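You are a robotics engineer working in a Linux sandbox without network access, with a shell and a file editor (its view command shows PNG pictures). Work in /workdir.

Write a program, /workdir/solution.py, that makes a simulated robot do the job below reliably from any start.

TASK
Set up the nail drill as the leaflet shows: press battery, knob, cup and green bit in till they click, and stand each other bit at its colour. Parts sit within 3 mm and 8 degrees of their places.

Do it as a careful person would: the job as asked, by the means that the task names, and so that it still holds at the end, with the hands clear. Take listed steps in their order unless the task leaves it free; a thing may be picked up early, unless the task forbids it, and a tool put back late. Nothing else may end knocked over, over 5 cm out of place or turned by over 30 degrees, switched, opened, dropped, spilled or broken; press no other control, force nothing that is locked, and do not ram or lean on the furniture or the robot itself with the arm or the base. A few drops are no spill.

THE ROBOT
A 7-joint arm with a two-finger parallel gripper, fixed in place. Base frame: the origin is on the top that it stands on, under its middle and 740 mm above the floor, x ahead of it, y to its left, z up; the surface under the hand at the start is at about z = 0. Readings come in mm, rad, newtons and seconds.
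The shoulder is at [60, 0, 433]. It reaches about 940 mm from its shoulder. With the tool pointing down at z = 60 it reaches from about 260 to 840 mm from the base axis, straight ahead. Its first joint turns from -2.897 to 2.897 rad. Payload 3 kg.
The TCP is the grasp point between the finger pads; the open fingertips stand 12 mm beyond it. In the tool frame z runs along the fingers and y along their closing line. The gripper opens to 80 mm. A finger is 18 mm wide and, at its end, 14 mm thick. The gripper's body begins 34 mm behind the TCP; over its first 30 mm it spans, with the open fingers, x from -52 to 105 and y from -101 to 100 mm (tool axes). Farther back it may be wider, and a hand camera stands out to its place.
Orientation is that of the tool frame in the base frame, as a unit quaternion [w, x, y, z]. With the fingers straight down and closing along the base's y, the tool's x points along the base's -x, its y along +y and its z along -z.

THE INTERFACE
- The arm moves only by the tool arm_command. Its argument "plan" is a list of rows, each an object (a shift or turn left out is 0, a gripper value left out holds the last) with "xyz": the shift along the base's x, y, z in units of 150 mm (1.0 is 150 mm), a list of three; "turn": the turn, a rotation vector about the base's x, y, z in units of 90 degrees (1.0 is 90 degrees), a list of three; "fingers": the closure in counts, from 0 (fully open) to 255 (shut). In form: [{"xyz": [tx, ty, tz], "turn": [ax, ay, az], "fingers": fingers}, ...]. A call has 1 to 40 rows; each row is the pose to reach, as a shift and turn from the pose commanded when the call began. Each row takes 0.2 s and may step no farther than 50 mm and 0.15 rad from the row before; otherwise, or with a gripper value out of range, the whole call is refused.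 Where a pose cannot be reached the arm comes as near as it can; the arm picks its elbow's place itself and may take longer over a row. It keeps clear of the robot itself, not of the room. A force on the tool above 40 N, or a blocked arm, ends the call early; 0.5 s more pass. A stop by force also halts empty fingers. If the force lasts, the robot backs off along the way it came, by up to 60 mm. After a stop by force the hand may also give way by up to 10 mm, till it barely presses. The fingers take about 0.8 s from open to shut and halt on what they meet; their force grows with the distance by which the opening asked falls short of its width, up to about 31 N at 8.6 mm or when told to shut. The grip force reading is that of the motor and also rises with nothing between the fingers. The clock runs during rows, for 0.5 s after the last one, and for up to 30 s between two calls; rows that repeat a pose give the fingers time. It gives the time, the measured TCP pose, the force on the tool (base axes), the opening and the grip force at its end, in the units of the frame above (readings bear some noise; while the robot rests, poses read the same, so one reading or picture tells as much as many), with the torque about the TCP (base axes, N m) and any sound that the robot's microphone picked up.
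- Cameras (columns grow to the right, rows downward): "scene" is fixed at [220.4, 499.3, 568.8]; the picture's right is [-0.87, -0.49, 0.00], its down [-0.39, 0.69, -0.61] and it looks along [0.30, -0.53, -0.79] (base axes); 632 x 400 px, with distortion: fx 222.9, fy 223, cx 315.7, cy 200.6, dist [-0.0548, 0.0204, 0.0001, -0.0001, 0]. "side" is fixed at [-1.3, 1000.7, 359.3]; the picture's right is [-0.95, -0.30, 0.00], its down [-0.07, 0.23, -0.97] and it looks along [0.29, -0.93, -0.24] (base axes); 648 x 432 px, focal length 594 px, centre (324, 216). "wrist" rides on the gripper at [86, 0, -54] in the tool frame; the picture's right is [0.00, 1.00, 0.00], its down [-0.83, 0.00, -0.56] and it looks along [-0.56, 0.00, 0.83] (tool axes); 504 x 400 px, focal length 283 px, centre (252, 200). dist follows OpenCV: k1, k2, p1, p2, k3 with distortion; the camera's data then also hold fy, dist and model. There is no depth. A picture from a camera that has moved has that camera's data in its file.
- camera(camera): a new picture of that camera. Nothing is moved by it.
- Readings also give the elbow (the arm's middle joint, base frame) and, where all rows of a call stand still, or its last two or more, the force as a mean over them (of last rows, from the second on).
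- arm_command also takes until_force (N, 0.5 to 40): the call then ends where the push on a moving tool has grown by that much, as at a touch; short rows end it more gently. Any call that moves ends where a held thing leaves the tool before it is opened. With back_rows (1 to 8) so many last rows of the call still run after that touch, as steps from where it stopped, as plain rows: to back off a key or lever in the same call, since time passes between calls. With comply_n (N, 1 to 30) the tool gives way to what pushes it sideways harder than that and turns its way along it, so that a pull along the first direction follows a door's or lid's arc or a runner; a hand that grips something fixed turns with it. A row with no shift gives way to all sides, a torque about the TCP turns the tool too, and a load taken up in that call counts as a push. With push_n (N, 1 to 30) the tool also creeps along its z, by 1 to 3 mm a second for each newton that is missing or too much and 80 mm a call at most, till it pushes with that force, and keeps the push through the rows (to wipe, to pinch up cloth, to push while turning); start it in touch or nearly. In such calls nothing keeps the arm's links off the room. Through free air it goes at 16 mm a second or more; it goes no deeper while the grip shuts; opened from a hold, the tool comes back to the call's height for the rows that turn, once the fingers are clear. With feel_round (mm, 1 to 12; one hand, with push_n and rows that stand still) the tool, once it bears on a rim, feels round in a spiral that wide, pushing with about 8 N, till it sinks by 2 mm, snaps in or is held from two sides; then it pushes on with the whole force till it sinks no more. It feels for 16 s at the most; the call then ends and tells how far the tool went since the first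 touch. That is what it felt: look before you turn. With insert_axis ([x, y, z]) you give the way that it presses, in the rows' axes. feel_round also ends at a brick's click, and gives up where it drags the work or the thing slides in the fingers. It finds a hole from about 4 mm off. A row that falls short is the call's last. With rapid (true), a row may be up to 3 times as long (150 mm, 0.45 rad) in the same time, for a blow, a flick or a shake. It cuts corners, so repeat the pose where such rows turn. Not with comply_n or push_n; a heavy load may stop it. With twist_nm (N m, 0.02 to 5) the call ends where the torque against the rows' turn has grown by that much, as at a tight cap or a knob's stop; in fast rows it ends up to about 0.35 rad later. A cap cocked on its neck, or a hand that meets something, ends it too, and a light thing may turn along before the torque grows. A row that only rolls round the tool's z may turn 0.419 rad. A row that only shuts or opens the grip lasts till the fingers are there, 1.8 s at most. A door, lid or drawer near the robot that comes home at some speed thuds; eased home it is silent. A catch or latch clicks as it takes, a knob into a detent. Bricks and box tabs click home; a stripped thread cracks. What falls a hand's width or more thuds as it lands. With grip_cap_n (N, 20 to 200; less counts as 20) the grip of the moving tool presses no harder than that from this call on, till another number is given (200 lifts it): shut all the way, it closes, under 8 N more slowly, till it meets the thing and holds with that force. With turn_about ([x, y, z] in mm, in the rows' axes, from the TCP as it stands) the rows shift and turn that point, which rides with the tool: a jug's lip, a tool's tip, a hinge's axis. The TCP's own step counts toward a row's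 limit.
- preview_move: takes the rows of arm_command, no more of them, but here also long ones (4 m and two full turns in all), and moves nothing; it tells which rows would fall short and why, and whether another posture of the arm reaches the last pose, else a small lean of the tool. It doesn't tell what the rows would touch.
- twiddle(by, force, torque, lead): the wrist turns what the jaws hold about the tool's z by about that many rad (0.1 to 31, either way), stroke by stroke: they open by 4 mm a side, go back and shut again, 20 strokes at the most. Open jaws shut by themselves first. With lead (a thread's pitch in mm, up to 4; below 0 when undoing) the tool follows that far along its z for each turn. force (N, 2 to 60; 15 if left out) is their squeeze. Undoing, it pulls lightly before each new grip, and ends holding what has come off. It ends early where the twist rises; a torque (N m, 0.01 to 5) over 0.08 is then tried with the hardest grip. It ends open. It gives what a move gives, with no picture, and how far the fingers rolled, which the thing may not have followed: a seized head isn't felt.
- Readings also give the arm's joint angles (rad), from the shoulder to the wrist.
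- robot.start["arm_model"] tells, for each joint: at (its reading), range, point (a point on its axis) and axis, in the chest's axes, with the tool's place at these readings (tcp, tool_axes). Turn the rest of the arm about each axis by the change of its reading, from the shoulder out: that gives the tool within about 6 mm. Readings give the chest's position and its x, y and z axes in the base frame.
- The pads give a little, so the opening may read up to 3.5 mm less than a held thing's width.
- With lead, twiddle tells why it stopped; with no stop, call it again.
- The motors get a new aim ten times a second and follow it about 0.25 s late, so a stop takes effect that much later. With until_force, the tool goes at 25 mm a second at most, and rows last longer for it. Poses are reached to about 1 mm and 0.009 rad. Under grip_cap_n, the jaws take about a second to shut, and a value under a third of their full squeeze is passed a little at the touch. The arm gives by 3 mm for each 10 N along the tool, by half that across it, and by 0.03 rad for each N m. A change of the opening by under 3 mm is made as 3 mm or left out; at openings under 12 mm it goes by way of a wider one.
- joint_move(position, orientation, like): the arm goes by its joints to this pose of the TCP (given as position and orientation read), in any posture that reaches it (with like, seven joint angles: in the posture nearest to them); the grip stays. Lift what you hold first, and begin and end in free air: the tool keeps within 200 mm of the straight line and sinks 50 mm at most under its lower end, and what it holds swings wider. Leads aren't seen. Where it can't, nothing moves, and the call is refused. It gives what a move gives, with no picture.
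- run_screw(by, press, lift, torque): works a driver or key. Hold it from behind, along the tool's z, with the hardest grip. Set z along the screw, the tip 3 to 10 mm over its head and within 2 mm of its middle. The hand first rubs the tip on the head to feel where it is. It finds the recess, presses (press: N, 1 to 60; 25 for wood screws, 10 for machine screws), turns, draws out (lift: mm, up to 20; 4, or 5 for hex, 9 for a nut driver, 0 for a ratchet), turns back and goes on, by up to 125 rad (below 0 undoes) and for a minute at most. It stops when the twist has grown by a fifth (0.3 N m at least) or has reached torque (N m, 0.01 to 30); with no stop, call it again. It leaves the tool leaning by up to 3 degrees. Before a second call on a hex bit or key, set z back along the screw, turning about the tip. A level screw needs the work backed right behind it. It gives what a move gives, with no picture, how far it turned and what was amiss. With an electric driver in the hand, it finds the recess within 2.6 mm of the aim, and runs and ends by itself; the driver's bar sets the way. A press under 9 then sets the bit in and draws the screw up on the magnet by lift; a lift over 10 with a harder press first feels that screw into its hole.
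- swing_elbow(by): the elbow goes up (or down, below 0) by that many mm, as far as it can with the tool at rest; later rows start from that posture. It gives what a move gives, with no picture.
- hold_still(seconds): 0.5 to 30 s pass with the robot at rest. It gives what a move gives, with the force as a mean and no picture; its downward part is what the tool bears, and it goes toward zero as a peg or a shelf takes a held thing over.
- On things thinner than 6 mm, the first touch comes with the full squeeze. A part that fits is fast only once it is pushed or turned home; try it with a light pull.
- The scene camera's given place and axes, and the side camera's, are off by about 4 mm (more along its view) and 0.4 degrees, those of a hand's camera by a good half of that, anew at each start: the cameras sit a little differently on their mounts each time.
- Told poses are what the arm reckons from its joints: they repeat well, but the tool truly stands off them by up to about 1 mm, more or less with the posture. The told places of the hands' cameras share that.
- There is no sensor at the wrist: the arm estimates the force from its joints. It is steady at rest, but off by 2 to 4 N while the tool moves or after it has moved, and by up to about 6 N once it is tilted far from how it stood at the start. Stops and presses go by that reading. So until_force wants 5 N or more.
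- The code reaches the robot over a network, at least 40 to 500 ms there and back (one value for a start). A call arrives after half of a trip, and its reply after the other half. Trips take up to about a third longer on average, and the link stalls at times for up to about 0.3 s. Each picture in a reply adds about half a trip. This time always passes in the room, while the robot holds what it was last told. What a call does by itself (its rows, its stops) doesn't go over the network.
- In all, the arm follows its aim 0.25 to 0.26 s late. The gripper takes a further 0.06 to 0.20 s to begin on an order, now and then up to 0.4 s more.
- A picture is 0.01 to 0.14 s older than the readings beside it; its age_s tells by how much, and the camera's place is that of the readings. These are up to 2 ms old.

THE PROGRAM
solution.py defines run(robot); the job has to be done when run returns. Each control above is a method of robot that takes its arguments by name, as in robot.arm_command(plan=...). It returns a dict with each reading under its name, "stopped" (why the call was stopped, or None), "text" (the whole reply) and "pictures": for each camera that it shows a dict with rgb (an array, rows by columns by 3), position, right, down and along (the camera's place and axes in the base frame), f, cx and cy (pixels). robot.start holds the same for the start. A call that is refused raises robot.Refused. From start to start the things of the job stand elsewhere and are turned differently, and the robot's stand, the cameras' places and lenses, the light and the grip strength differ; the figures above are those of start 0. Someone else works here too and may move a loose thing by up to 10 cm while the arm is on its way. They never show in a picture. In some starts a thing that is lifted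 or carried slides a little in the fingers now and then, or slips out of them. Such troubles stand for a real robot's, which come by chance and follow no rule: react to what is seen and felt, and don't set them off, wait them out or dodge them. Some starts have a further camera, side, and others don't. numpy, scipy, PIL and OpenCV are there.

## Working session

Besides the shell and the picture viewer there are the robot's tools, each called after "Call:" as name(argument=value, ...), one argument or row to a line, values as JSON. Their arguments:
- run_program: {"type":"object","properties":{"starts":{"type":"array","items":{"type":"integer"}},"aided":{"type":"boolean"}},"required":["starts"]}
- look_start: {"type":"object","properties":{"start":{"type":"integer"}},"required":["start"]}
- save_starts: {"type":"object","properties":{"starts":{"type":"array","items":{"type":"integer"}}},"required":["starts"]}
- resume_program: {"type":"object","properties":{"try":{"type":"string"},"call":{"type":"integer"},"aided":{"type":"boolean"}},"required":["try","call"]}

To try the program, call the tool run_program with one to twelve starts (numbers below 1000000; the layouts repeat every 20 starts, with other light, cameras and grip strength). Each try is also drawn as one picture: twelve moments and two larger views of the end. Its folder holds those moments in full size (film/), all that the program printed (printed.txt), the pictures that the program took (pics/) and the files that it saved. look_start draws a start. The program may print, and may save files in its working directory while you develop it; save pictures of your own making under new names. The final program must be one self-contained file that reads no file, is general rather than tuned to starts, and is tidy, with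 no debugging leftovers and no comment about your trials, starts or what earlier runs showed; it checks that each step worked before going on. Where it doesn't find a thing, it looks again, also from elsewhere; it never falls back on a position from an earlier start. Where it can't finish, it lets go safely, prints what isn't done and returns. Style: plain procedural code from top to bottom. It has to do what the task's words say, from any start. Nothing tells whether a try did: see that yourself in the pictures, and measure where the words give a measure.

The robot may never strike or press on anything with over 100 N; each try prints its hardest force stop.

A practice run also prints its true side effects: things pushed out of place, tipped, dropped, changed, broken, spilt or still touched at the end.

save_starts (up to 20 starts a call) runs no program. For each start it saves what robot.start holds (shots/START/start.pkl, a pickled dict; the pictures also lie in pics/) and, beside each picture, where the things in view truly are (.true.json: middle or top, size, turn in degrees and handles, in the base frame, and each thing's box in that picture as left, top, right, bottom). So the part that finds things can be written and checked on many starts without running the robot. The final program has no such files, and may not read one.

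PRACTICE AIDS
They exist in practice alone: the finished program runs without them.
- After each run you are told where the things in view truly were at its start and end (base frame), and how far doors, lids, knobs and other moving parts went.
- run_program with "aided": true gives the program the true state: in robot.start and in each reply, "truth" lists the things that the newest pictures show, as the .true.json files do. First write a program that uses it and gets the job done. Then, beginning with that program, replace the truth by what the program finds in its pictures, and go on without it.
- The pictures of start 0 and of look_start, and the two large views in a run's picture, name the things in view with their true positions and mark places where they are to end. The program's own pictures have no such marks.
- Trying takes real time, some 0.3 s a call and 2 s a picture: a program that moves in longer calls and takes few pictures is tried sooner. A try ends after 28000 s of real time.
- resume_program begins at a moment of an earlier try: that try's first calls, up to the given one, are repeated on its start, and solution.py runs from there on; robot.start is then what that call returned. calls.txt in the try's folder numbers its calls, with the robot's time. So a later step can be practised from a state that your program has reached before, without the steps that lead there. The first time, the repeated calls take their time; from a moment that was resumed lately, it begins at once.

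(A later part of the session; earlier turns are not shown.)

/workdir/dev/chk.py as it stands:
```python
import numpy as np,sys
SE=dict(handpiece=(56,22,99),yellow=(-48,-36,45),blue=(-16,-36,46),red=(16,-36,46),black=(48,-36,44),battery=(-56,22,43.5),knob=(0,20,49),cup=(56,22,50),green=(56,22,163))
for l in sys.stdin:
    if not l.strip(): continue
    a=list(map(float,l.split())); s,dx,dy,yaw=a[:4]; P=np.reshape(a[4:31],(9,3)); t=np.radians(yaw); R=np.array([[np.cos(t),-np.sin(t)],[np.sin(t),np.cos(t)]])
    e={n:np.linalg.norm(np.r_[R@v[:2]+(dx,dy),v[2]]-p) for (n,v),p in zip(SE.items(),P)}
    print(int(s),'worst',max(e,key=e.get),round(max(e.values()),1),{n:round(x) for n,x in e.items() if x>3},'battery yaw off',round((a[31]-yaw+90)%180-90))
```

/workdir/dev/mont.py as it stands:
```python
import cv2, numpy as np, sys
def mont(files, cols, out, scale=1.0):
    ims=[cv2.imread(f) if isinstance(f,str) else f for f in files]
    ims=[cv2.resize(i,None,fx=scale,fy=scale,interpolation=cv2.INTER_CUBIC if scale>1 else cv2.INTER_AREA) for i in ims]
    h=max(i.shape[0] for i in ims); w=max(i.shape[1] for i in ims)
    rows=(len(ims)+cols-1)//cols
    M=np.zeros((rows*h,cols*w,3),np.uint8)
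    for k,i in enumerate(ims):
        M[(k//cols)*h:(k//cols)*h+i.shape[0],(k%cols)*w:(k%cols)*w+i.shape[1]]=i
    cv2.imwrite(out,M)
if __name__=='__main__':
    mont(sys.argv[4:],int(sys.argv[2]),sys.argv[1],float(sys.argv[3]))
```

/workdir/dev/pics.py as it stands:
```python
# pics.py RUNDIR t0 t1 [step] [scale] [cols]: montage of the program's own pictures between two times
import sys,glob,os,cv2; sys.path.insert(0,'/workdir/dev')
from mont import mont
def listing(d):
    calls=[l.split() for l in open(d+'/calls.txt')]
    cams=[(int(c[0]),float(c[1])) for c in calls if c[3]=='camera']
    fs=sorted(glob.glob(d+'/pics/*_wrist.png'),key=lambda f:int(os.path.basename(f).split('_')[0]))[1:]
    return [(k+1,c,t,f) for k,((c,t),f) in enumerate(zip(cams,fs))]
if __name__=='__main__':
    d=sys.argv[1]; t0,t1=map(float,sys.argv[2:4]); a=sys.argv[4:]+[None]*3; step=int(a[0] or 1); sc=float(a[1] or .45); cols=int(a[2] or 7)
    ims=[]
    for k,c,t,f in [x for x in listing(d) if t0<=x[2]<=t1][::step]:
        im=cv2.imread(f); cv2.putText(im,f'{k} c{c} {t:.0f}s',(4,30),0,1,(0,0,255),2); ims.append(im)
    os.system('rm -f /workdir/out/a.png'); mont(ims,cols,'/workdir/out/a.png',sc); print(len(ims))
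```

Call:
run_program(
  starts=[450,451,452,453,454,455,456,457,458,459],
)

```text
start 450: the program ran to its end; ended at 1186 s after 730 calls; force stops 0; side effects: none; picture: runs/056_start450/film.png
truly, at the start (base frame, mm): nail drill dock middle [367.0, -91.0, 26.0], turned 177.0 degrees; drill handpiece middle [520.0, 26.0, 59.0], turned 39.0 degrees; polishing bit middle [115.0, -292.0, 28.0], turned 41.0 degrees; polishing bit middle [141.0, -129.0, 21.0], turned 89.0 degrees; polishing bit middle [201.0, -268.0, 29.0], turned 41.0 degrees; polishing bit middle [149.0, -209.0, 27.0], turned 41.0 degrees; drill battery pack middle [500.0, 163.0, 49.0], turned -121.0 degrees; speed knob middle [457.0, 96.0, 29.0], turned 39.0 degrees; handpiece cup middle [575.0, 76.0, 30.0], turned 39.0 degrees; polishing bit middle [59.0, -227.0, 30.0], turned 41.0 degrees; nail drill leaflet middle [573.0, -211.0, 133.0], turned -133.0 degrees; nail drill parts board middle [119.0, -235.0, 10.0], turned -139.0 degrees
truly, at the end (base frame, mm): nail drill dock middle [368.0, -92.0, 26.0], turned 177.0 degrees; drill handpiece middle [311.0, -110.0, 99.0], turned 57.0 degrees; polishing bit middle [418.0, -59.0, 45.0], turned -69.0 degrees; polishing bit middle [386.0, -56.0, 46.0], turned -121.0 degrees; polishing bit middle [354.0, -55.0, 46.0], turned 98.0 degrees; polishing bit middle [323.0, -54.0, 44.0], turned -172.0 degrees; drill battery pack middle [423.0, -117.0, 43.0], turned 177.0 degrees; speed knob middle [367.0, -112.0, 49.0], turned 127.0 degrees; handpiece cup middle [311.0, -111.0, 50.0], turned -122.0 degrees; polishing bit middle [311.0, -110.0, 163.0], turned 104.0 degrees; nail drill parts board middle [510.0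, 94.0, 10.0], turned -141.0 degrees
Trouble: the cup slipped out of the fingers.
Trouble: the hand has no room to put the blue in.
The nail drill is set up.

start 451: the program ran to its end; ended at 1112 s after 658 calls; force stops 0; side effects: none; picture: runs/056_start451/film.png
truly, at the start (base frame, mm): nail drill dock middle [414.0, -19.0, 26.0], turned -141.0 degrees; drill handpiece middle [577.0, 81.0, 59.0], turned 50.0 degrees; polishing bit middle [192.0, -224.0, 28.0], turned 41.0 degrees; polishing bit middle [173.0, -80.0, 29.0], turned 41.0 degrees; polishing bit middle [279.0, -199.0, 29.0], turned 41.0 degrees; polishing bit middle [288.0, -88.0, 5.0], turned -26.0 degrees; drill battery pack middle [530.0, 211.0, 49.0], turned -110.0 degrees; speed knob middle [501.0, 138.0, 29.0], turned 50.0 degrees; handpiece cup middle [621.0, 141.0, 30.0], turned 50.0 degrees; polishing bit middle [136.0, -160.0, 30.0], turned 41.0 degrees; nail drill parts board middle [553.0, 146.0, 10.0], turned -130.0 degrees
truly, at the end (base frame, mm): nail drill dock middle [414.0, -20.0, 26.0], turned -141.0 degrees; drill handpiece middle [384.0, -72.0, 99.0], turned 15.0 degrees; polishing bit middle [429.0, 38.0, 45.0], turned 115.0 degrees; polishing bit middle [404.0, 18.0, 46.0], turned 49.0 degrees; polishing bit middle [379.0, -2.0, 46.0], turned 82.0 degrees; polishing bit middle [354.0, -22.0, 44.0], turned -16.0 degrees; drill battery pack middle [472.0, -2.0, 44.0], turned -141.0 degrees; speed knob middle [427.0, -36.0, 49.0], turned 57.0 degrees; handpiece cup middle [384.0, -72.0, 50.0], turned -74.0 degrees; polishing bit middle [384.0, -72.0, 163.0], turned 124.0 degrees
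The nail drill is set up.

start 452: the program ran to its end; ended at 962 s after 593 calls; force stops 0; side effects: none; picture: runs/056_start452/film.png
truly, at the start (base frame, mm): nail drill dock middle [430.0, -20.0, 26.0], turned 109.0 degrees; drill handpiece middle [590.0, 104.0, 59.0], turned 44.0 degrees; polishing bit middle [252.0, -218.0, 28.0], turned 42.0 degrees; polishing bit middle [232.0, -75.0, 29.0], turned 42.0 degrees; polishing bit middle [338.0, -193.0, 29.0], turned 42.0 degrees; polishing bit middle [285.0, -134.0, 27.0], turned 42.0 degrees; drill battery pack middle [558.0, 239.0, 49.0], turned -116.0 degrees; speed knob middle [521.0, 169.0, 29.0], turned 44.0 degrees; handpiece cup middle [660.0, 65.0, 20.0], turned -21.0 degrees; polishing bit middle [196.0, -154.0, 30.0], turned 42.0 degrees; nail drill leaflet middle [533.0, -253.0, 133.0], turned -136.0 degrees; nail drill parts board middle [574.0, 172.0, 10.0], turned -136.0 degrees; nail drill parts board middle [255.0, -161.0, 10.0], turned -138.0 degrees
truly, at the end (base frame, mm): nail drill dock middle [430.0, -20.0, 26.0], turned 109.0 degrees; drill handpiece middle [391.0, 25.0, 99.0], turned 22.0 degrees; polishing bit middle [481.0, -54.0, 45.0], turned 171.0 degrees; polishing bit middle [470.0, -24.0, 46.0], turned 32.0 degrees; polishing bit middle [459.0, 7.0, 46.0], turned 80.0 degrees; polishing bit middle [449.0, 37.0, 44.0], turned -17.0 degrees; drill battery pack middle [428.0, -80.0, 44.0], turned -71.0 degrees; speed knob middle [412.0, -27.0, 49.0], turned -96.0 degrees; handpiece cup middle [391.0, 25.0, 50.0], turned 103.0 degrees; polishing bit middle [391.0, 25.0, 163.0], turned 115.0 degrees
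The nail drill is set up.

start 453: the program ran to its end; ended at 1095 s after 757 calls; force stops 0; side effects: none; picture: runs/056_start453/film.png
truly, at the start (base frame, mm): nail drill dock middle [302.0, 126.0, 26.0], turned -113.0 degrees; drill handpiece middle [308.0, 312.0, 59.0], turned 84.0 degrees; polishing bit middle [312.0, -178.0, 28.0], turned 88.0 degrees; polishing bit middle [194.0, -94.0, 29.0], turned 88.0 degrees; polishing bit middle [353.0, -98.0, 29.0], turned 88.0 degrees; polishing bit middle [257.0, -18.0, 5.0], turned 69.0 degrees; drill battery pack middle [196.0, 394.0, 49.0], turned -76.0 degrees; speed knob middle [213.0, 317.0, 29.0], turned 84.0 degrees; handpiece cup middle [423.0, 375.0, 15.0], turned -83.0 degrees; polishing bit middle [227.0, -175.0, 30.0], turned 88.0 degrees; nail drill parts board middle [252.0, 353.0, 10.0], turned -96.0 degrees
truly, at the end (base frame, mm): nail drill dock middle [302.0, 126.0, 26.0], turned -113.0 degrees; drill handpiece middle [300.0, 66.0, 99.0], turned -60.0 degrees; polishing bit middle [288.0, 184.0, 45.0], turned -116.0 degrees; polishing bit middle [275.0, 154.0, 46.0], turned 122.0 degrees; polishing bit middle [262.0, 125.0, 46.0], turned 145.0 degrees; polishing bit middle [250.0, 96.0, 44.0], turned -30.0 degrees; drill battery pack middle [344.0, 168.0, 43.0], turned -113.0 degrees; speed knob middle [320.0, 118.0, 49.0], turned 85.0 degrees; handpiece cup middle [300.0, 65.0, 50.0], turned -46.0 degrees; polishing bit middle [300.0, 66.0, 163.0], turned 146.0 degrees; nail drill leaflet middle [531.0, 13.0, 133.0], turned -92.0 degrees
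The nail drill is set up.

start 454: the program ran to its end; ended at 1262 s after 831 calls; force stops 0; side effects: none; picture: runs/056_start454/film.png
truly, at the start (base frame, mm): nail drill dock middle [399.0, 2.0, 26.0], turned 156.0 degrees; drill handpiece middle [544.0, 89.0, 59.0], turned 33.0 degrees; polishing bit middle [186.0, -235.0, 28.0], turned 53.0 degrees; polishing bit middle [231.0, -42.0, 7.0], turned -126.0 degrees; polishing bit middle [265.0, -193.0, 29.0], turned 53.0 degrees; polishing bit middle [241.0, -59.0, 5.0], turned 57.0 degrees; drill battery pack middle [536.0, 228.0, 49.0], turned -127.0 degrees; speed knob middle [487.0, 166.0, 29.0], turned 33.0 degrees; handpiece cup middle [604.0, 134.0, 30.0], turned 33.0 degrees; polishing bit middle [118.0, -183.0, 30.0], turned 53.0 degrees; nail drill leaflet middle [586.0, -168.0, 133.0], turned -133.0 degrees; nail drill parts board middle [178.0, -178.0, 10.0], turned -127.0 degrees
truly, at the end (base frame, mm): nail drill dock middle [398.0, 2.0, 26.0], turned 155.0 degrees; drill handpiece middle [339.0, 5.0, 99.0], turned 11.0 degrees; polishing bit middle [457.0, 15.0, 45.0], turned -106.0 degrees; polishing bit middle [428.0, 28.0, 46.0], turned 29.0 degrees; polishing bit middle [399.0, 41.0, 46.0], turned -148.0 degrees; polishing bit middle [370.0, 54.0, 44.0], turned -149.0 degrees; drill battery pack middle [440.0, -42.0, 44.0], turned 155.0 degrees; speed knob middle [390.0, -17.0, 49.0], turned -110.0 degrees; handpiece cup middle [338.0, 5.0, 50.0], turned -37.0 degrees; polishing bit middle [339.0, 5.0, 163.0], turned 113.0 degrees
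Trouble: the black is not where it was.
Trouble: the handpiece slipped out of the fingers.
Trouble: the yellow slipped out of the fingers.
The nail drill is set up.

start 455: the program ran to its end; ended at 1307 s after 767 calls; force stops 0; side effects: none; picture: runs/056_start455/film.png
truly, at the start (base frame, mm): nail drill dock middle [316.0, 149.0, 26.0], turned 9.0 degrees; drill handpiece middle [315.0, 324.0, 59.0], turned 100.0 degrees; polishing bit middle [302.0, -140.0, 28.0], turned 86.0 degrees; polishing bit middle [199.0, -55.0, 30.0], turned -9.0 degrees; polishing bit middle [347.0, -62.0, 29.0], turned 86.0 degrees; polishing bit middle [268.0, -57.0, 27.0], turned 86.0 degrees; drill battery pack middle [184.0, 372.0, 49.0], turned -60.0 degrees; speed knob middle [222.0, 302.0, 29.0], turned 100.0 degrees; handpiece cup middle [423.0, 388.0, 15.0], turned -114.0 degrees; polishing bit middle [217.0, -133.0, 30.0], turned 86.0 degrees; nail drill leaflet middle [562.0, 51.0, 133.0], turned -91.0 degrees; nail drill parts board middle [249.0, 348.0, 10.0], turned -80.0 degrees
truly, at the end (base frame, mm): nail drill dock middle [316.0, 149.0, 26.0], turned 9.0 degrees; drill handpiece middle [368.0, 179.0, 99.0], turned 92.0 degrees; polishing bit middle [274.0, 106.0, 45.0], turned -48.0 degrees; polishing bit middle [177.0, -56.0, 21.0], turned -56.0 degrees; polishing bit middle [338.0, 116.0, 46.0], turned 7.0 degrees; polishing bit middle [369.0, 121.0, 44.0], turned 19.0 degrees; drill battery pack middle [258.0, 162.0, 44.0], turned -172.0 degrees; speed knob middle [313.0, 169.0, 49.0], turned -85.0 degrees; handpiece cup middle [368.0, 179.0, 50.0], turned 60.0 degrees; polishing bit middle [368.0, 179.0, 163.0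], turned 133.0 degrees; nail drill leaflet middle [562.0, 51.0, 133.0], turned -91.0 degrees
Trouble: the blue did not come away.
Trouble: the yellow is not where it was.
Trouble: the blue did not come away.
Trouble: the blue did not come away.
Trouble: the first board is not where it was.
Not done: blue

start 456: the program ran to its end; ended at 1865 s after 817 calls; force stops 0; side effects: none; picture: runs/056_start456/film.png
truly, at the start (base frame, mm): nail drill dock middle [265.0, 104.0, 26.0], turned 163.0 degrees; drill handpiece middle [282.0, 276.0, 59.0], turned 83.0 degrees; polishing bit middle [247.0, -227.0, 28.0], turned 88.0 degrees; polishing bit middle [129.0, -143.0, 29.0], turned 88.0 degrees; polishing bit middle [288.0, -147.0, 29.0], turned 88.0 degrees; polishing bit middle [195.0, -68.0, 5.0], turned 115.0 degrees; drill battery pack middle [172.0, 360.0, 49.0], turned -77.0 degrees; speed knob middle [187.0, 283.0, 29.0], turned 83.0 degrees; handpiece cup middle [286.0, 351.0, 30.0], turned 83.0 degrees; polishing bit middle [162.0, -224.0, 30.0], turned 88.0 degrees; nail drill parts board middle [227.0, 318.0, 10.0], turned -97.0 degrees; nail drill leaflet middle [512.0, 87.0, 133.0], turned -86.0 degrees
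truly, at the end (base frame, mm): nail drill dock middle [264.0, 104.0, 26.0], turned 163.0 degrees; drill handpiece middle [204.0, 99.0, 99.0], turned 24.0 degrees; polishing bit middle [321.0, 125.0, 45.0], turned 97.0 degrees; polishing bit middle [290.0, 134.0, 46.0], turned 180.0 degrees; polishing bit middle [259.0, 143.0, 46.0], turned -105.0 degrees; polishing bit middle [159.0, -52.0, 5.0], turned 11.0 degrees; drill battery pack middle [312.0, 67.0, 43.0], turned 164.0 degrees; speed knob middle [259.0, 85.0, 49.0], turned 77.0 degrees; handpiece cup middle [204.0, 99.0, 50.0], turned -154.0 degrees; polishing bit middle [204.0, 99.0, 163.0], turned -162.0 degrees; nail drill leaflet middle [512.0, 87.0, 133.0], turned -86.0 degrees
Trouble: the knob slipped out of the fingers.
Trouble: the black slipped out of the fingers.
Trouble: the hand has no room.
Trouble: the hand has no room.
Trouble: the hand has no room.
Trouble: the hand has no room.
Trouble: the arm found no way.
Trouble: the hand has no room.
Trouble: the hand has no room.
Trouble: the hand has no room.
Trouble: the hand has no room.
Not done: black

start 457: the program ran to its end; ended at 1504 s after 899 calls; force stops 1, the hardest at 40 N; side effects: none; picture: runs/056_start457/film.png
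truly, at the start (base frame, mm): nail drill dock middle [353.0, 196.0, 26.0], turned -76.0 degrees; drill handpiece middle [318.0, 383.0, 59.0], turned 97.0 degrees; polishing bit middle [320.0, -123.0, 28.0], turned 90.0 degrees; polishing bit middle [173.0, 23.0, 7.0], turned 78.0 degrees; polishing bit middle [359.0, -42.0, 29.0], turned 90.0 degrees; polishing bit middle [299.0, 36.0, 5.0], turned -69.0 degrees; drill battery pack middle [190.0, 438.0, 49.0], turned -63.0 degrees; speed knob middle [224.0, 367.0, 29.0], turned 97.0 degrees; handpiece cup middle [304.0, 457.0, 30.0], turned 97.0 degrees; polishing bit middle [235.0, -122.0, 30.0], turned 90.0 degrees; nail drill leaflet middle [559.0, 118.0, 133.0], turned -86.0 degrees; nail drill parts board middle [254.0, 411.0, 10.0], turned -83.0 degrees
truly, at the end (base frame, mm): nail drill dock middle [354.0, 196.0, 26.0], turned -77.0 degrees; drill handpiece middle [388.0, 147.0, 99.0], turned -123.0 degrees; polishing bit middle [307.0, 234.0, 45.0], turned 96.0 degrees; polishing bit middle [315.0, 204.0, 46.0], turned -120.0 degrees; polishing bit middle [322.0, 172.0, 46.0], turned -44.0 degrees; polishing bit middle [330.0, 141.0, 44.0], turned 15.0 degrees; drill battery pack middle [362.0, 256.0, 43.0], turned -77.0 degrees; speed knob middle [373.0, 201.0, 49.0], turned 75.0 degrees; handpiece cup middle [388.0, 147.0, 50.0], turned -167.0 degrees; polishing bit middle [388.0, 147.0, 163.0], turned 166.0 degrees; nail drill leaflet middle [559.0, 118.0, 133.0], turned -86.0 degrees; nail drill parts board middle [280.0, -82.0, 10.0], turned -90.0 degrees
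Trouble: the blue slipped out of the fingers.
The nail drill is set up.

start 458: the program ran to its end; ended at 1331 s after 826 calls; force stops 0; side effects: none; picture: runs/056_start458/film.png
truly, at the start (base frame, mm): nail drill dock middle [291.0, 259.0, 26.0], turned -96.0 degrees; drill handpiece middle [318.0, 443.0, 59.0], turned 72.0 degrees; polishing bit middle [294.0, -34.0, 28.0], turned 94.0 degrees; polishing bit middle [206.0, 125.0, 7.0], turned -90.0 degrees; polishing bit middle [326.0, 50.0, 29.0], turned 95.0 degrees; polishing bit middle [274.0, 113.0, 5.0], turned 114.0 degrees; drill battery pack middle [225.0, 547.0, 49.0], turned -88.0 degrees; speed knob middle [226.0, 468.0, 29.0], turned 72.0 degrees; handpiece cup middle [336.0, 516.0, 30.0], turned 72.0 degrees; polishing bit middle [208.0, -39.0, 30.0], turned 95.0 degrees; nail drill leaflet middle [530.0, 210.0, 133.0], turned -90.0 degrees; nail drill parts board middle [272.0, 495.0, 10.0], turned -108.0 degrees
truly, at the end (base frame, mm): nail drill dock middle [291.0, 259.0, 26.0], turned -96.0 degrees; drill handpiece middle [307.0, 201.0, 99.0], turned -127.0 degrees; polishing bit middle [261.0, 310.0, 45.0], turned -84.0 degrees; polishing bit middle [257.0, 278.0, 46.0], turned 16.0 degrees; polishing bit middle [253.0, 247.0, 46.0], turned -142.0 degrees; polishing bit middle [250.0, 216.0, 44.0], turned 75.0 degrees; drill battery pack middle [319.0, 312.0, 44.0], turned -96.0 degrees; speed knob middle [311.0, 257.0, 49.0], turned 71.0 degrees; handpiece cup middle [307.0, 201.0, 50.0], turned 73.0 degrees; polishing bit middle [307.0, 201.0, 163.0], turned 107.0 degrees; nail drill leaflet middle [530.0, 210.0, 133.0], turned -90.0 degrees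; nail drill parts board middle [250.0, 4.0, 10.0], turned -85.0 degrees
The nail drill is set up.

start 459: the program ran to its end; ended at 921 s after 607 calls; force stops 0; side effects: none; picture: runs/056_start459/film.png
truly, at the start (base frame, mm): nail drill dock middle [260.0, -196.0, 26.0], turned -35.0 degrees; drill handpiece middle [438.0, -35.0, 59.0], turned 62.0 degrees; polishing bit middle [54.0, -382.0, 28.0], turned 48.0 degrees; polishing bit middle [54.0, -209.0, 21.0], turned 168.0 degrees; polishing bit middle [137.0, -348.0, 29.0], turned 48.0 degrees; polishing bit middle [79.0, -295.0, 27.0], turned 48.0 degrees; drill battery pack middle [365.0, 83.0, 49.0], turned -98.0 degrees; speed knob middle [352.0, 5.0, 29.0], turned 62.0 degrees; handpiece cup middle [469.0, 33.0, 30.0], turned 62.0 degrees; polishing bit middle [-8.0, -324.0, 30.0], turned 48.0 degrees; nail drill leaflet middle [435.0, -380.0, 133.0], turned -136.0 degrees; nail drill parts board middle [52.0, -324.0, 10.0], turned -132.0 degrees
truly, at the end (base frame, mm): nail drill dock middle [260.0, -196.0, 26.0], turned -35.0 degrees; drill handpiece middle [318.0, -210.0, 99.0], turned 20.0 degrees; polishing bit middle [200.0, -198.0, 45.0], turned 76.0 degrees; polishing bit middle [226.0, -216.0, 46.0], turned -116.0 degrees; polishing bit middle [252.0, -234.0, 46.0], turned -68.0 degrees; polishing bit middle [278.0, -253.0, 44.0], turned -10.0 degrees; drill battery pack middle [227.0, -146.0, 43.0], turned 144.0 degrees; speed knob middle [271.0, -179.0, 49.0], turned -61.0 degrees; handpiece cup middle [318.0, -210.0, 50.0], turned -163.0 degrees; polishing bit middle [318.0, -210.0, 163.0], turned 115.0 degrees; nail drill parts board middle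 [401.0, 24.0, 10.0], turned -118.0 degrees
Trouble: the hand has no room to put the battery in.
The nail drill is set up.
```

```bash
cd /workdir && cat src/*.py | cmp - solution.py && echo "solution = src" && cp -r src /tmp/src_056 && cp solution.py /tmp/solution_056.py; ls runs | tail -3; cd dev && python - <<'E'
from pics import listing
L=listing('/workdir/runs/056_start456'); print(len(L),[(k,c,int(t)) for k,c,t,f in L if k%4==0])
E
python pics.py /workdir/runs/056_start456 780 1900 2 0.36 9
```

```text
solution = src
056_start457
056_start458
056_start459
148 [(4, 11, 13), (8, 25, 65), (12, 36, 84), (16, 51, 113), (20, 65, 139), (24, 81, 171), (28, 96, 200), (32, 112, 257), (36, 152, 318), (40, 167, 345), (44, 216, 407), (48, 231, 434), (52, 245, 467), (56, 257, 489), (60, 271, 519), (64, 308, 575), (68, 324, 600), (72, 367, 654), (76, 382, 681), (80, 406, 722), (84, 424, 764), (88, 454, 806), (92, 478, 844), (96, 500, 877), (100, 509, 901), (104, 533, 981), (108, 564, 1136), (112, 588, 1168), (116, 618, 1205), (120, 633, 1230), (124, 669, 1272), (128, 690, 1309), (132, 717, 1349), (136, 737, 1511), (140, 766, 1590), (144, 791, 1736), (148, 816, 1865)]
32
```

View /workdir/out/a.png

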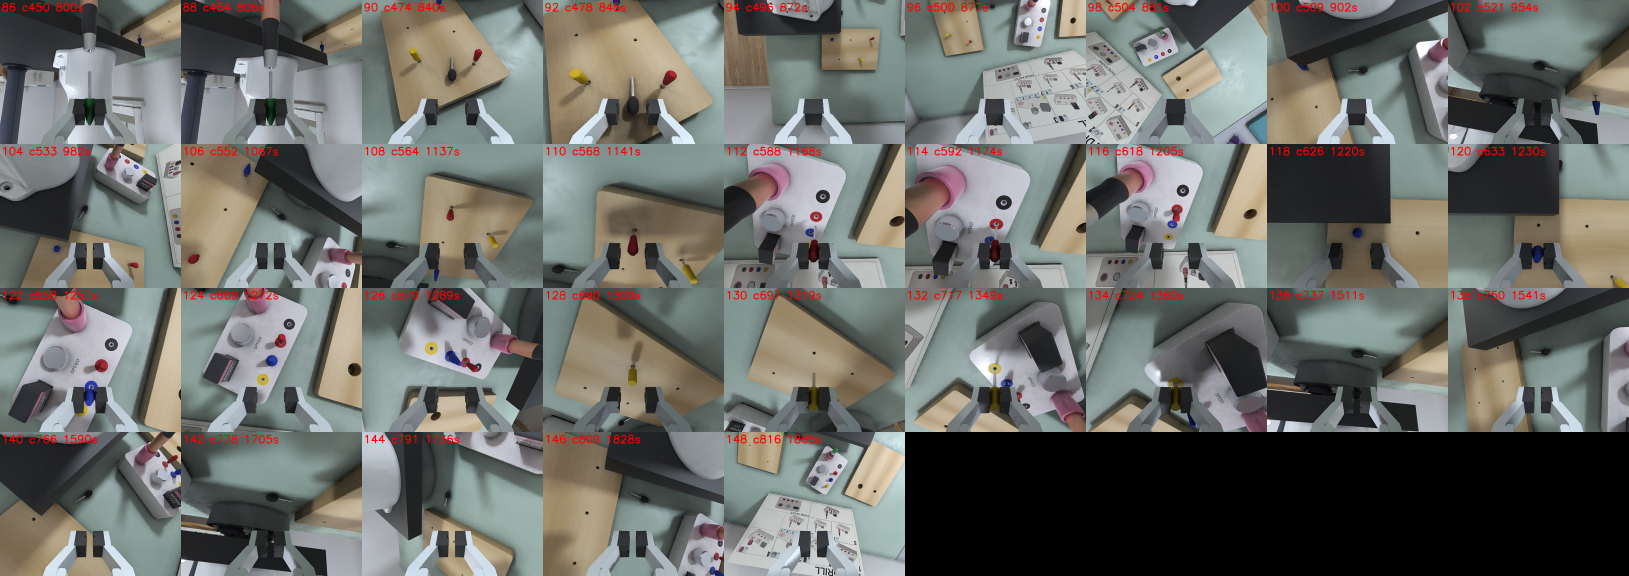

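Call:
run_program(
  starts=[460,461,462,463,464,465,466,467,468,469],
)

```text
start 460: the program ran to its end; ended at 1043 s after 659 calls; force stops 0; side effects: none; picture: runs/057_start460/film.png
truly, at the start (base frame, mm): nail drill dock middle [327.0, 165.0, 26.0], turned 162.0 degrees; drill handpiece middle [303.0, 368.0, 59.0], turned 82.0 degrees; polishing bit middle [310.0, -129.0, 28.0], turned 100.0 degrees; polishing bit middle [178.0, -70.0, 29.0], turned 100.0 degrees; polishing bit middle [334.0, -42.0, 29.0], turned 100.0 degrees; polishing bit middle [257.0, -56.0, 27.0], turned 100.0 degrees; drill battery pack middle [194.0, 454.0, 49.0], turned -78.0 degrees; speed knob middle [209.0, 377.0, 29.0], turned 82.0 degrees; handpiece cup middle [485.0, 463.0, 15.0], turned 63.0 degrees; polishing bit middle [226.0, -143.0, 30.0], turned 100.0 degrees; nail drill parts board middle [263.0, -95.0, 10.0], turned -80.0 degrees; nail drill leaflet middle [554.0, 199.0, 133.0], turned -90.0 degrees
truly, at the end (base frame, mm): nail drill dock middle [327.0, 165.0, 26.0], turned 162.0 degrees; drill handpiece middle [268.0, 161.0, 99.0], turned -169.0 degrees; polishing bit middle [383.0, 185.0, 45.0], turned -159.0 degrees; polishing bit middle [354.0, 194.0, 46.0], turned 131.0 degrees; polishing bit middle [323.0, 204.0, 46.0], turned 175.0 degrees; polishing bit middle [292.0, 214.0, 44.0], turned -124.0 degrees; drill battery pack middle [374.0, 127.0, 44.0], turned 162.0 degrees; speed knob middle [321.0, 146.0, 49.0], turned -48.0 degrees; handpiece cup middle [267.0, 161.0, 50.0], turned -60.0 degrees; polishing bit middle [268.0, 161.0, 163.0], turned 180.0 degrees; nail drill leaflet middle [554.0, 199.0, 133.0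], turned -90.0 degrees; nail drill parts board middle [263.0, -96.0, 10.0], turned -80.0 degrees
The nail drill is set up.

start 461: the program ran to its end; ended at 1077 s after 629 calls; force stops 0; side effects: none; picture: runs/057_start461/film.png
truly, at the start (base frame, mm): nail drill dock middle [371.0, -43.0, 26.0], turned 145.0 degrees; drill handpiece middle [558.0, 81.0, 59.0], turned 42.0 degrees; polishing bit middle [216.0, -249.0, 28.0], turned 47.0 degrees; polishing bit middle [240.0, -72.0, 7.0], turned 84.0 degrees; polishing bit middle [299.0, -216.0, 29.0], turned 47.0 degrees; polishing bit middle [242.0, -162.0, 27.0], turned 47.0 degrees; drill battery pack middle [531.0, 218.0, 49.0], turned -118.0 degrees; speed knob middle [492.0, 149.0, 29.0], turned 42.0 degrees; handpiece cup middle [611.0, 135.0, 30.0], turned 42.0 degrees; polishing bit middle [154.0, -189.0, 30.0], turned 47.0 degrees; nail drill leaflet middle [630.0, -172.0, 133.0], turned -132.0 degrees; nail drill parts board middle [214.0, -191.0, 10.0], turned -133.0 degrees
truly, at the end (base frame, mm): nail drill dock middle [371.0, -43.0, 26.0], turned 145.0 degrees; drill handpiece middle [312.0, -28.0, 99.0], turned -93.0 degrees; polishing bit middle [430.0, -41.0, 45.0], turned -48.0 degrees; polishing bit middle [404.0, -23.0, 46.0], turned -16.0 degrees; polishing bit middle [379.0, -5.0, 46.0], turned 84.0 degrees; polishing bit middle [352.0, 14.0, 44.0], turned -156.0 degrees; drill battery pack middle [404.0, -93.0, 43.0], turned 145.0 degrees; speed knob middle [359.0, -59.0, 49.0], turned -74.0 degrees; handpiece cup middle [312.0, -29.0, 50.0], turned -86.0 degrees; polishing bit middle [312.0, -28.0, 163.0], turned 106.0 degrees
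The nail drill is set up.

start 462: the program ran to its end; ended at 951 s after 671 calls; force stops 0; side effects: none; picture: runs/057_start462/film.png
truly, at the start (base frame, mm): nail drill dock middle [312.0, 194.0, 26.0], turned 147.0 degrees; drill handpiece middle [321.0, 390.0, 59.0], turned 87.0 degrees; polishing bit middle [314.0, -135.0, 28.0], turned 91.0 degrees; polishing bit middle [192.0, -57.0, 29.0], turned 91.0 degrees; polishing bit middle [351.0, -53.0, 29.0], turned 91.0 degrees; polishing bit middle [285.0, 23.0, 5.0], turned -87.0 degrees; drill battery pack middle [205.0, 467.0, 49.0], turned -73.0 degrees; speed knob middle [226.0, 390.0, 29.0], turned 87.0 degrees; handpiece cup middle [321.0, 465.0, 30.0], turned 87.0 degrees; polishing bit middle [229.0, -136.0, 30.0], turned 91.0 degrees; nail drill leaflet middle [576.0, 179.0, 133.0], turned -90.0 degrees; nail drill parts board middle [263.0, 428.0, 10.0], turned -93.0 degrees
truly, at the end (base frame, mm): nail drill dock middle [312.0, 194.0, 26.0], turned 147.0 degrees; drill handpiece middle [253.0, 206.0, 99.0], turned 112.0 degrees; polishing bit middle [372.0, 198.0, 45.0], turned -174.0 degrees; polishing bit middle [345.0, 215.0, 46.0], turned 107.0 degrees; polishing bit middle [318.0, 232.0, 46.0], turned -145.0 degrees; polishing bit middle [291.0, 250.0, 44.0], turned -61.0 degrees; drill battery pack middle [347.0, 145.0, 44.0], turned 147.0 degrees; speed knob middle [301.0, 177.0, 49.0], turned -151.0 degrees; handpiece cup middle [253.0, 205.0, 50.0], turned -51.0 degrees; polishing bit middle [253.0, 206.0, 163.0], turned 177.0 degrees; nail drill leaflet middle [576.0, 179.0, 133.0], turned -90.0 degrees; nail drill parts board middle [274.0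, -96.0, 10.0], turned -88.0 degrees
The nail drill is set up.

start 463: the program ran to its end; ended at 1049 s after 684 calls; force stops 0; side effects: none; picture: runs/057_start463/film.png
truly, at the start (base frame, mm): nail drill dock middle [335.0, 217.0, 26.0], turned 8.0 degrees; drill handpiece middle [331.0, 461.0, 59.0], turned 84.0 degrees; polishing bit middle [290.0, -12.0, 28.0], turned 90.0 degrees; polishing bit middle [170.0, 69.0, 29.0], turned 90.0 degrees; polishing bit middle [329.0, 69.0, 29.0], turned 90.0 degrees; polishing bit middle [250.0, 69.0, 27.0], turned 90.0 degrees; drill battery pack middle [220.0, 543.0, 49.0], turned -76.0 degrees; speed knob middle [236.0, 466.0, 29.0], turned 84.0 degrees; handpiece cup middle [415.0, 542.0, 21.0], turned 3.0 degrees; polishing bit middle [205.0, -11.0, 30.0], turned 90.0 degrees; nail drill leaflet middle [579.0, 242.0, 133.0], turned -89.0 degrees; nail drill parts board middle [250.0, 29.0, 10.0], turned -90.0 degrees
truly, at the end (base frame, mm): nail drill dock middle [335.0, 217.0, 26.0], turned 8.0 degrees; drill handpiece middle [388.0, 247.0, 99.0], turned 127.0 degrees; polishing bit middle [293.0, 175.0, 45.0], turned 113.0 degrees; polishing bit middle [324.0, 179.0, 46.0], turned -43.0 degrees; polishing bit middle [356.0, 184.0, 46.0], turned -58.0 degrees; polishing bit middle [388.0, 188.0, 44.0], turned -74.0 degrees; drill battery pack middle [276.0, 231.0, 44.0], turned 8.0 degrees; speed knob middle [332.0, 237.0, 49.0], turned 109.0 degrees; handpiece cup middle [388.0, 247.0, 50.0], turned 49.0 degrees; polishing bit middle [388.0, 247.0, 163.0], turned 114.0 degrees; nail drill parts board middle [250.0, 29.0, 10.0], turned -90.0 degrees; nail drill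 leaflet middle [579.0, 242.0, 133.0], turned -89.0 degrees
The nail drill is set up.

start 464: the program ran to its end; ended at 911 s after 609 calls; force stops 0; side effects: none; picture: runs/057_start464/film.png
truly, at the start (base frame, mm): nail drill dock middle [336.0, 193.0, 26.0], turned -15.0 degrees; drill handpiece middle [310.0, 383.0, 59.0], turned 90.0 degrees; polishing bit middle [294.0, -126.0, 28.0], turned 90.0 degrees; polishing bit middle [173.0, -46.0, 29.0], turned 91.0 degrees; polishing bit middle [331.0, -45.0, 29.0], turned 90.0 degrees; polishing bit middle [253.0, -46.0, 27.0], turned 91.0 degrees; drill battery pack middle [190.0, 453.0, 49.0], turned -70.0 degrees; speed knob middle [215.0, 378.0, 29.0], turned 90.0 degrees; handpiece cup middle [430.0, 431.0, 15.0], turned 83.0 degrees; polishing bit middle [208.0, -126.0, 30.0], turned 91.0 degrees; nail drill leaflet middle [561.0, 171.0, 133.0], turned -90.0 degrees; nail drill parts board middle [250.0, 418.0, 10.0], turned -90.0 degrees; nail drill parts board middle [253.0, -86.0, 10.0], turned -89.0 degrees
truly, at the end (base frame, mm): nail drill dock middle [336.0, 193.0, 26.0], turned -15.0 degrees; drill handpiece middle [396.0, 199.0, 99.0], turned 12.0 degrees; polishing bit middle [280.0, 171.0, 45.0], turned 110.0 degrees; polishing bit middle [311.0, 163.0, 46.0], turned -123.0 degrees; polishing bit middle [342.0, 154.0, 46.0], turned -96.0 degrees; polishing bit middle [373.0, 146.0, 44.0], turned -59.0 degrees; drill battery pack middle [288.0, 229.0, 44.0], turned -15.0 degrees; speed knob middle [342.0, 212.0, 49.0], turned -95.0 degrees; handpiece cup middle [396.0, 199.0, 50.0], turned 119.0 degrees; polishing bit middle [396.0, 199.0, 163.0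], turned 146.0 degrees; nail drill leaflet middle [561.0, 171.0, 133.0], turned -90.0 degrees; nail drill parts board middle [253.0, -86.0, 10.0], turned -89.0 degrees
The nail drill is set up.

start 465: the program ran to its end; ended at 1162 s after 690 calls; force stops 0; side effects: none; picture: runs/057_start465/film.png
truly, at the start (base frame, mm): nail drill dock middle [315.0, 203.0, 26.0], turned -43.0 degrees; drill handpiece middle [340.0, 383.0, 59.0], turned 90.0 degrees; polishing bit middle [320.0, -114.0, 28.0], turned 95.0 degrees; polishing bit middle [194.0, -44.0, 29.0], turned 95.0 degrees; polishing bit middle [352.0, -30.0, 29.0], turned 95.0 degrees; polishing bit middle [273.0, -37.0, 27.0], turned 95.0 degrees; drill battery pack middle [220.0, 453.0, 49.0], turned -70.0 degrees; speed knob middle [245.0, 378.0, 29.0], turned 90.0 degrees; handpiece cup middle [427.0, 398.0, 15.0], turned 76.0 degrees; polishing bit middle [235.0, -120.0, 30.0], turned 95.0 degrees; nail drill leaflet middle [556.0, 45.0, 133.0], turned -97.0 degrees; nail drill parts board middle [280.0, 418.0, 10.0], turned -90.0 degrees
truly, at the end (base frame, mm): nail drill dock middle [316.0, 203.0, 26.0], turned -43.0 degrees; drill handpiece middle [372.0, 182.0, 99.0], turned -127.0 degrees; polishing bit middle [256.0, 210.0, 45.0], turned -172.0 degrees; polishing bit middle [280.0, 187.0, 46.0], turned -159.0 degrees; polishing bit middle [303.0, 165.0, 46.0], turned -157.0 degrees; polishing bit middle [326.0, 144.0, 44.0], turned -9.0 degrees; drill battery pack middle [289.0, 257.0, 43.0], turned -43.0 degrees; speed knob middle [329.0, 218.0, 49.0], turned 133.0 degrees; handpiece cup middle [372.0, 181.0, 50.0], turned -69.0 degrees; polishing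 bit middle [372.0, 182.0, 163.0], turned 175.0 degrees; nail drill leaflet middle [556.0, 45.0, 133.0], turned -97.0 degrees; nail drill parts board middle [277.0, -77.0, 10.0], turned -85.0 degrees
The nail drill is set up.

start 466: the program ran to its end; ended at 1239 s after 672 calls; force stops 0; side effects: none; picture: runs/057_start466/film.png
truly, at the start (base frame, mm): nail drill dock middle [312.0, 123.0, 26.0], turned 156.0 degrees; drill handpiece middle [312.0, 319.0, 59.0], turned 92.0 degrees; polishing bit middle [312.0, -173.0, 28.0], turned 100.0 degrees; polishing bit middle [179.0, -114.0, 29.0], turned 100.0 degrees; polishing bit middle [336.0, -87.0, 29.0], turned 100.0 degrees; polishing bit middle [258.0, -101.0, 27.0], turned 100.0 degrees; drill battery pack middle [189.0, 384.0, 49.0], turned -68.0 degrees; speed knob middle [218.0, 310.0, 29.0], turned 92.0 degrees; handpiece cup middle [411.0, 422.0, 15.0], turned -75.0 degrees; polishing bit middle [228.0, -187.0, 30.0], turned 100.0 degrees; nail drill parts board middle [251.0, 352.0, 10.0], turned -88.0 degrees; nail drill leaflet middle [545.0, 114.0, 133.0], turned -84.0 degrees
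truly, at the end (base frame, mm): nail drill dock middle [313.0, 123.0, 26.0], turned 156.0 degrees; drill handpiece middle [253.0, 126.0, 99.0], turned -30.0 degrees; polishing bit middle [371.0, 137.0, 45.0], turned 28.0 degrees; polishing bit middle [341.0, 150.0, 46.0], turned 102.0 degrees; polishing bit middle [313.0, 163.0, 46.0], turned 99.0 degrees; polishing bit middle [283.0, 176.0, 44.0], turned -152.0 degrees; drill battery pack middle [355.0, 81.0, 44.0], turned 155.0 degrees; speed knob middle [304.0, 105.0, 49.0], turned -105.0 degrees; handpiece cup middle [252.0, 126.0, 50.0], turned -18.0 degrees; polishing bit middle [253.0, 126.0, 163.0], turned -174.0 degrees; nail drill leaflet middle [545.0, 114.0, 133.0], turned -84.0 degrees
Trouble: the battery slipped out of the fingers.
The nail drill is set up.

start 467: the program ran to its end; ended at 1632 s after 708 calls; force stops 0; side effects: none; picture: runs/057_start467/film.png
truly, at the start (base frame, mm): nail drill dock middle [291.0, 168.0, 26.0], turned -69.0 degrees; drill handpiece middle [316.0, 388.0, 59.0], turned 101.0 degrees; polishing bit middle [313.0, -132.0, 28.0], turned 92.0 degrees; polishing bit middle [189.0, -56.0, 29.0], turned 92.0 degrees; polishing bit middle [348.0, -49.0, 29.0], turned 92.0 degrees; polishing bit middle [221.0, 21.0, 5.0], turned -120.0 degrees; drill battery pack middle [185.0, 435.0, 49.0], turned -59.0 degrees; speed knob middle [224.0, 366.0, 29.0], turned 101.0 degrees; handpiece cup middle [415.0, 456.0, 15.0], turned 96.0 degrees; polishing bit middle [228.0, -134.0, 30.0], turned 92.0 degrees; nail drill parts board middle [251.0, 412.0, 10.0], turned -79.0 degrees; nail drill leaflet middle [565.0, 142.0, 133.0], turned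 -89.0 degrees
truly, at the end (base frame, mm): nail drill dock middle [291.0, 168.0, 26.0], turned -69.0 degrees; drill handpiece middle [331.0, 123.0, 99.0], turned 70.0 degrees; polishing bit middle [240.0, 199.0, 45.0], turned -135.0 degrees; polishing bit middle [251.0, 170.0, 46.0], turned -143.0 degrees; polishing bit middle [310.0, -427.0, 7.0], turned 169.0 degrees; polishing bit middle [275.0, 110.0, 44.0], turned 165.0 degrees; drill battery pack middle [291.0, 228.0, 44.0], turned -69.0 degrees; speed knob middle [310.0, 175.0, 49.0], turned -15.0 degrees; handpiece cup middle [332.0, 124.0, 50.0], turned -62.0 degrees; polishing bit middle [331.0, 123.0, 163.0], turned -63.0 degrees; nail drill leaflet middle [565.0, 142.0, 133.0], turned -89.0 degrees; nail drill parts board middle [271.0, -93.0, 10.0], turned -88.0 degrees
Trouble: the red slipped out of the fingers.
Trouble: the hand has no room.
Trouble: the hand has no room.
Trouble: the hand has no room.
Trouble: the hand has no room.
Trouble: the hand has no room.
Trouble: the hand has no room.
Trouble: the hand has no room.
Trouble: the hand has no room.
Trouble: the hand has no room.
Not done: red

start 468: the program ran to its end; ended at 1493 s after 948 calls; force stops 0; side effects: none; picture: runs/057_start468/film.png
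truly, at the start (base frame, mm): nail drill dock middle [318.0, 162.0, 26.0], turned 87.0 degrees; drill handpiece middle [318.0, 367.0, 59.0], turned 97.0 degrees; polishing bit middle [309.0, -135.0, 28.0], turned 95.0 degrees; polishing bit middle [183.0, -64.0, 29.0], turned 95.0 degrees; polishing bit middle [341.0, -51.0, 29.0], turned 95.0 degrees; polishing bit middle [268.0, 27.0, 4.0], turned 139.0 degrees; drill battery pack middle [190.0, 422.0, 49.0], turned -63.0 degrees; speed knob middle [224.0, 351.0, 29.0], turned 97.0 degrees; handpiece cup middle [304.0, 441.0, 30.0], turned 97.0 degrees; polishing bit middle [224.0, -141.0, 30.0], turned 95.0 degrees; nail drill leaflet middle [569.0, 75.0, 133.0], turned -91.0 degrees; nail drill parts board middle [266.0, -98.0, 10.0], turned -85.0 degrees
truly, at the end (base frame, mm): nail drill dock middle [319.0, 162.0, 26.0], turned 87.0 degrees; drill handpiece middle [299.0, 219.0, 99.0], turned -28.0 degrees; polishing bit middle [353.0, 113.0, 45.0], turned 85.0 degrees; polishing bit middle [354.0, 144.0, 46.0], turned 48.0 degrees; polishing bit middle [355.0, 176.0, 46.0], turned -57.0 degrees; polishing bit middle [357.0, 208.0, 44.0], turned 16.0 degrees; drill battery pack middle [294.0, 107.0, 44.0], turned -93.0 degrees; speed knob middle [299.0, 163.0, 49.0], turned 179.0 degrees; handpiece cup middle [299.0, 219.0, 50.0], turned 157.0 degrees; polishing bit middle [299.0, 219.0, 163.0], turned 116.0 degrees; nail drill leaflet middle [569.0, 75.0, 133.0], turned -91.0 degrees; nail drill parts board middle [266.0, -98.0, 10.0], turned -85.0 degrees
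Trouble: the black is not where it was.
Trouble: the handpiece slipped out of the fingers.
Trouble: the handpiece is not where it was.
Trouble: the dock is not where it was.
The nail drill is set up.

start 469: the program ran to its end; ended at 1100 s after 701 calls; force stops 0; side effects: none; picture: runs/057_start469/film.png
truly, at the start (base frame, mm): nail drill dock middle [384.0, -48.0, 26.0], turned -52.0 degrees; drill handpiece middle [564.0, 120.0, 59.0], turned 54.0 degrees; polishing bit middle [190.0, -239.0, 28.0], turned 47.0 degrees; polishing bit middle [157.0, -98.0, 29.0], turned 47.0 degrees; polishing bit middle [274.0, -205.0, 29.0], turned 47.0 degrees; polishing bit middle [317.0, -120.0, 5.0], turned -102.0 degrees; drill battery pack middle [508.0, 247.0, 49.0], turned -106.0 degrees; speed knob middle [484.0, 172.0, 29.0], turned 54.0 degrees; handpiece cup middle [676.0, 110.0, 17.0], turned -110.0 degrees; polishing bit middle [128.0, -180.0, 30.0], turned 47.0 degrees; nail drill parts board middle [536.0, 183.0, 10.0], turned -126.0 degrees; nail drill leaflet middle [646.0, -122.0, 133.0], turned -128.0 degrees
truly, at the end (base frame, mm): nail drill dock middle [384.0, -48.0, 26.0], turned -53.0 degrees; drill handpiece middle [435.0, -79.0, 99.0], turned 130.0 degrees; polishing bit middle [326.0, -32.0, 45.0], turned -142.0 degrees; polishing bit middle [346.0, -58.0, 46.0], turned -95.0 degrees; polishing bit middle [365.0, -83.0, 46.0], turned -42.0 degrees; polishing bit middle [385.0, -108.0, 44.0], turned -179.0 degrees; drill battery pack middle [367.0, 10.0, 44.0], turned -53.0 degrees; speed knob middle [400.0, -36.0, 49.0], turned -58.0 degrees; handpiece cup middle [435.0, -79.0, 50.0], turned 46.0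 degrees; polishing bit middle [435.0, -79.0, 163.0], turned 139.0 degrees
The nail drill is set up.
```

```bash
cd /workdir && python dev/chk.py <<'E'
450 368 -92 177 311 -110 99 418 -59 45 386 -56 46 354 -55 46 323 -54 44 423 -117 43 367 -112 49 311 -111 50 311 -110 163 177
451 414 -20 -141 384 -72 99 429 38 45 404 18 46 379 -2 46 354 -22 44 472 -2 44 427 -36 49 384 -72 50 384 -72 163 -141
452 430 -20 109 391 25 99 481 -54 45 470 -24 46 459 7 46 449 37 44 428 -80 44 412 -27 49 391 25 50 391 25 163 -71
453 302 126 -113 300 66 99 288 184 45 275 154 46 262 125 46 250 96 44 344 168 43 320 118 49 300 65 50 300 66 163 -113
454 398 2 155 339 5 99 457 15 45 428 28 46 399 41 46 370 54 44 440 -42 44 390 -17 49 338 5 50 339 5 163 155
457 354 196 -77 388 147 99 307 234 45 315 204 46 322 172 46 330 141 44 362 256 43 373 201 49 388 147 50 388 147 163 -77
458 291 259 -96 307 201 99 261 310 45 257 278 46 253 247 46 250 216 44 319 312 44 311 257 49 307 201 50 307 201 163 -96
459 260 -196 -35 318 -210 99 200 -198 45 226 -216 46 252 -234 46 278 -253 44 227 -146 43 271 -179 49 318 -210 50 318 -210 163 144
460 327 165 162 268 161 99 383 185 45 354 194 46 323 204 46 292 214 44 374 127 44 321 146 49 267 161 50 268 161 163 162
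461 371 -43 145 312 -28 99 430 -41 45 404 -23 46 379 -5 46 352 14 44 404 -93 43 359 -59 49 312 -29 50 312 -28 163 145
462 312 194 147 253 206 99 372 198 45 345 215 46 318 232 46 291 250 44 347 145 44 301 177 49 253 205 50 253 206 163 147
463 335 217 8 388 247 99 293 175 45 324 179 46 356 184 46 388 188 44 276 231 44 332 237 49 388 247 50 388 247 163 8
464 336 193 -15 396 199 99 280 171 45 311 163 46 342 154 46 373 146 44 288 229 44 342 212 49 396 199 50 396 199 163 -15
465 316 203 -43 372 182 99 256 210 45 280 187 46 303 165 46 326 144 44 289 257 43 329 218 49 372 181 50 372 182 163 -43
466 313 123 156 253 126 99 371 137 45 341 150 46 313 163 46 283 176 44 355 81 44 304 105 49 252 126 50 253 126 163 155
468 319 162 87 299 219 99 353 113 45 354 144 46 355 176 46 357 208 44 294 107 44 299 163 49 299 219 50 299 219 163 -93
469 384 -48 -53 435 -79 99 326 -32 45 346 -58 46 365 -83 46 385 -108 44 367 10 44 400 -36 49 435 -79 50 435 -79 163 -53
E
cmp solution.py runs/057_start469/solution.py && cmp solution.py /tmp/solution_056.py && echo "tested build in place"; grep -cE "open\(|pickle|truth|/workdir" solution.py; cat runs/05[67]_start4*/printed.txt | grep -c slipped; grep -c slipped runs/05[67]_start4*/printed.txt | grep -v ':0'
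```

```text
450 worst black 1.1 {} battery yaw off 0
451 worst battery 0.8 {} battery yaw off 0
452 worst yellow 1.4 {} battery yaw off 0
453 worst battery 1.1 {} battery yaw off 0
454 worst handpiece 1.3 {} battery yaw off 0
457 worst yellow 1.3 {} battery yaw off 0
458 worst black 1.0 {} battery yaw off 0
459 worst red 0.8 {} battery yaw off -1
460 worst handpiece 1.1 {} battery yaw off 0
461 worst handpiece 1.0 {} battery yaw off 0
462 worst cup 1.1 {} battery yaw off 0
463 worst handpiece 0.7 {} battery yaw off 0
464 worst knob 0.9 {} battery yaw off 0
465 worst battery 1.2 {} battery yaw off 0
466 worst blue 1.4 {} battery yaw off -1
468 worst yellow 1.0 {} battery yaw off 0
469 worst blue 1.2 {} battery yaw off 0
tested build in place
0
9
runs/056_start450/printed.txt:1
runs/056_start454/printed.txt:2
runs/056_start456/printed.txt:2
runs/056_start457/printed.txt:1
runs/057_start466/printed.txt:1
runs/057_start467/printed.txt:1
runs/057_start468/printed.txt:1
```

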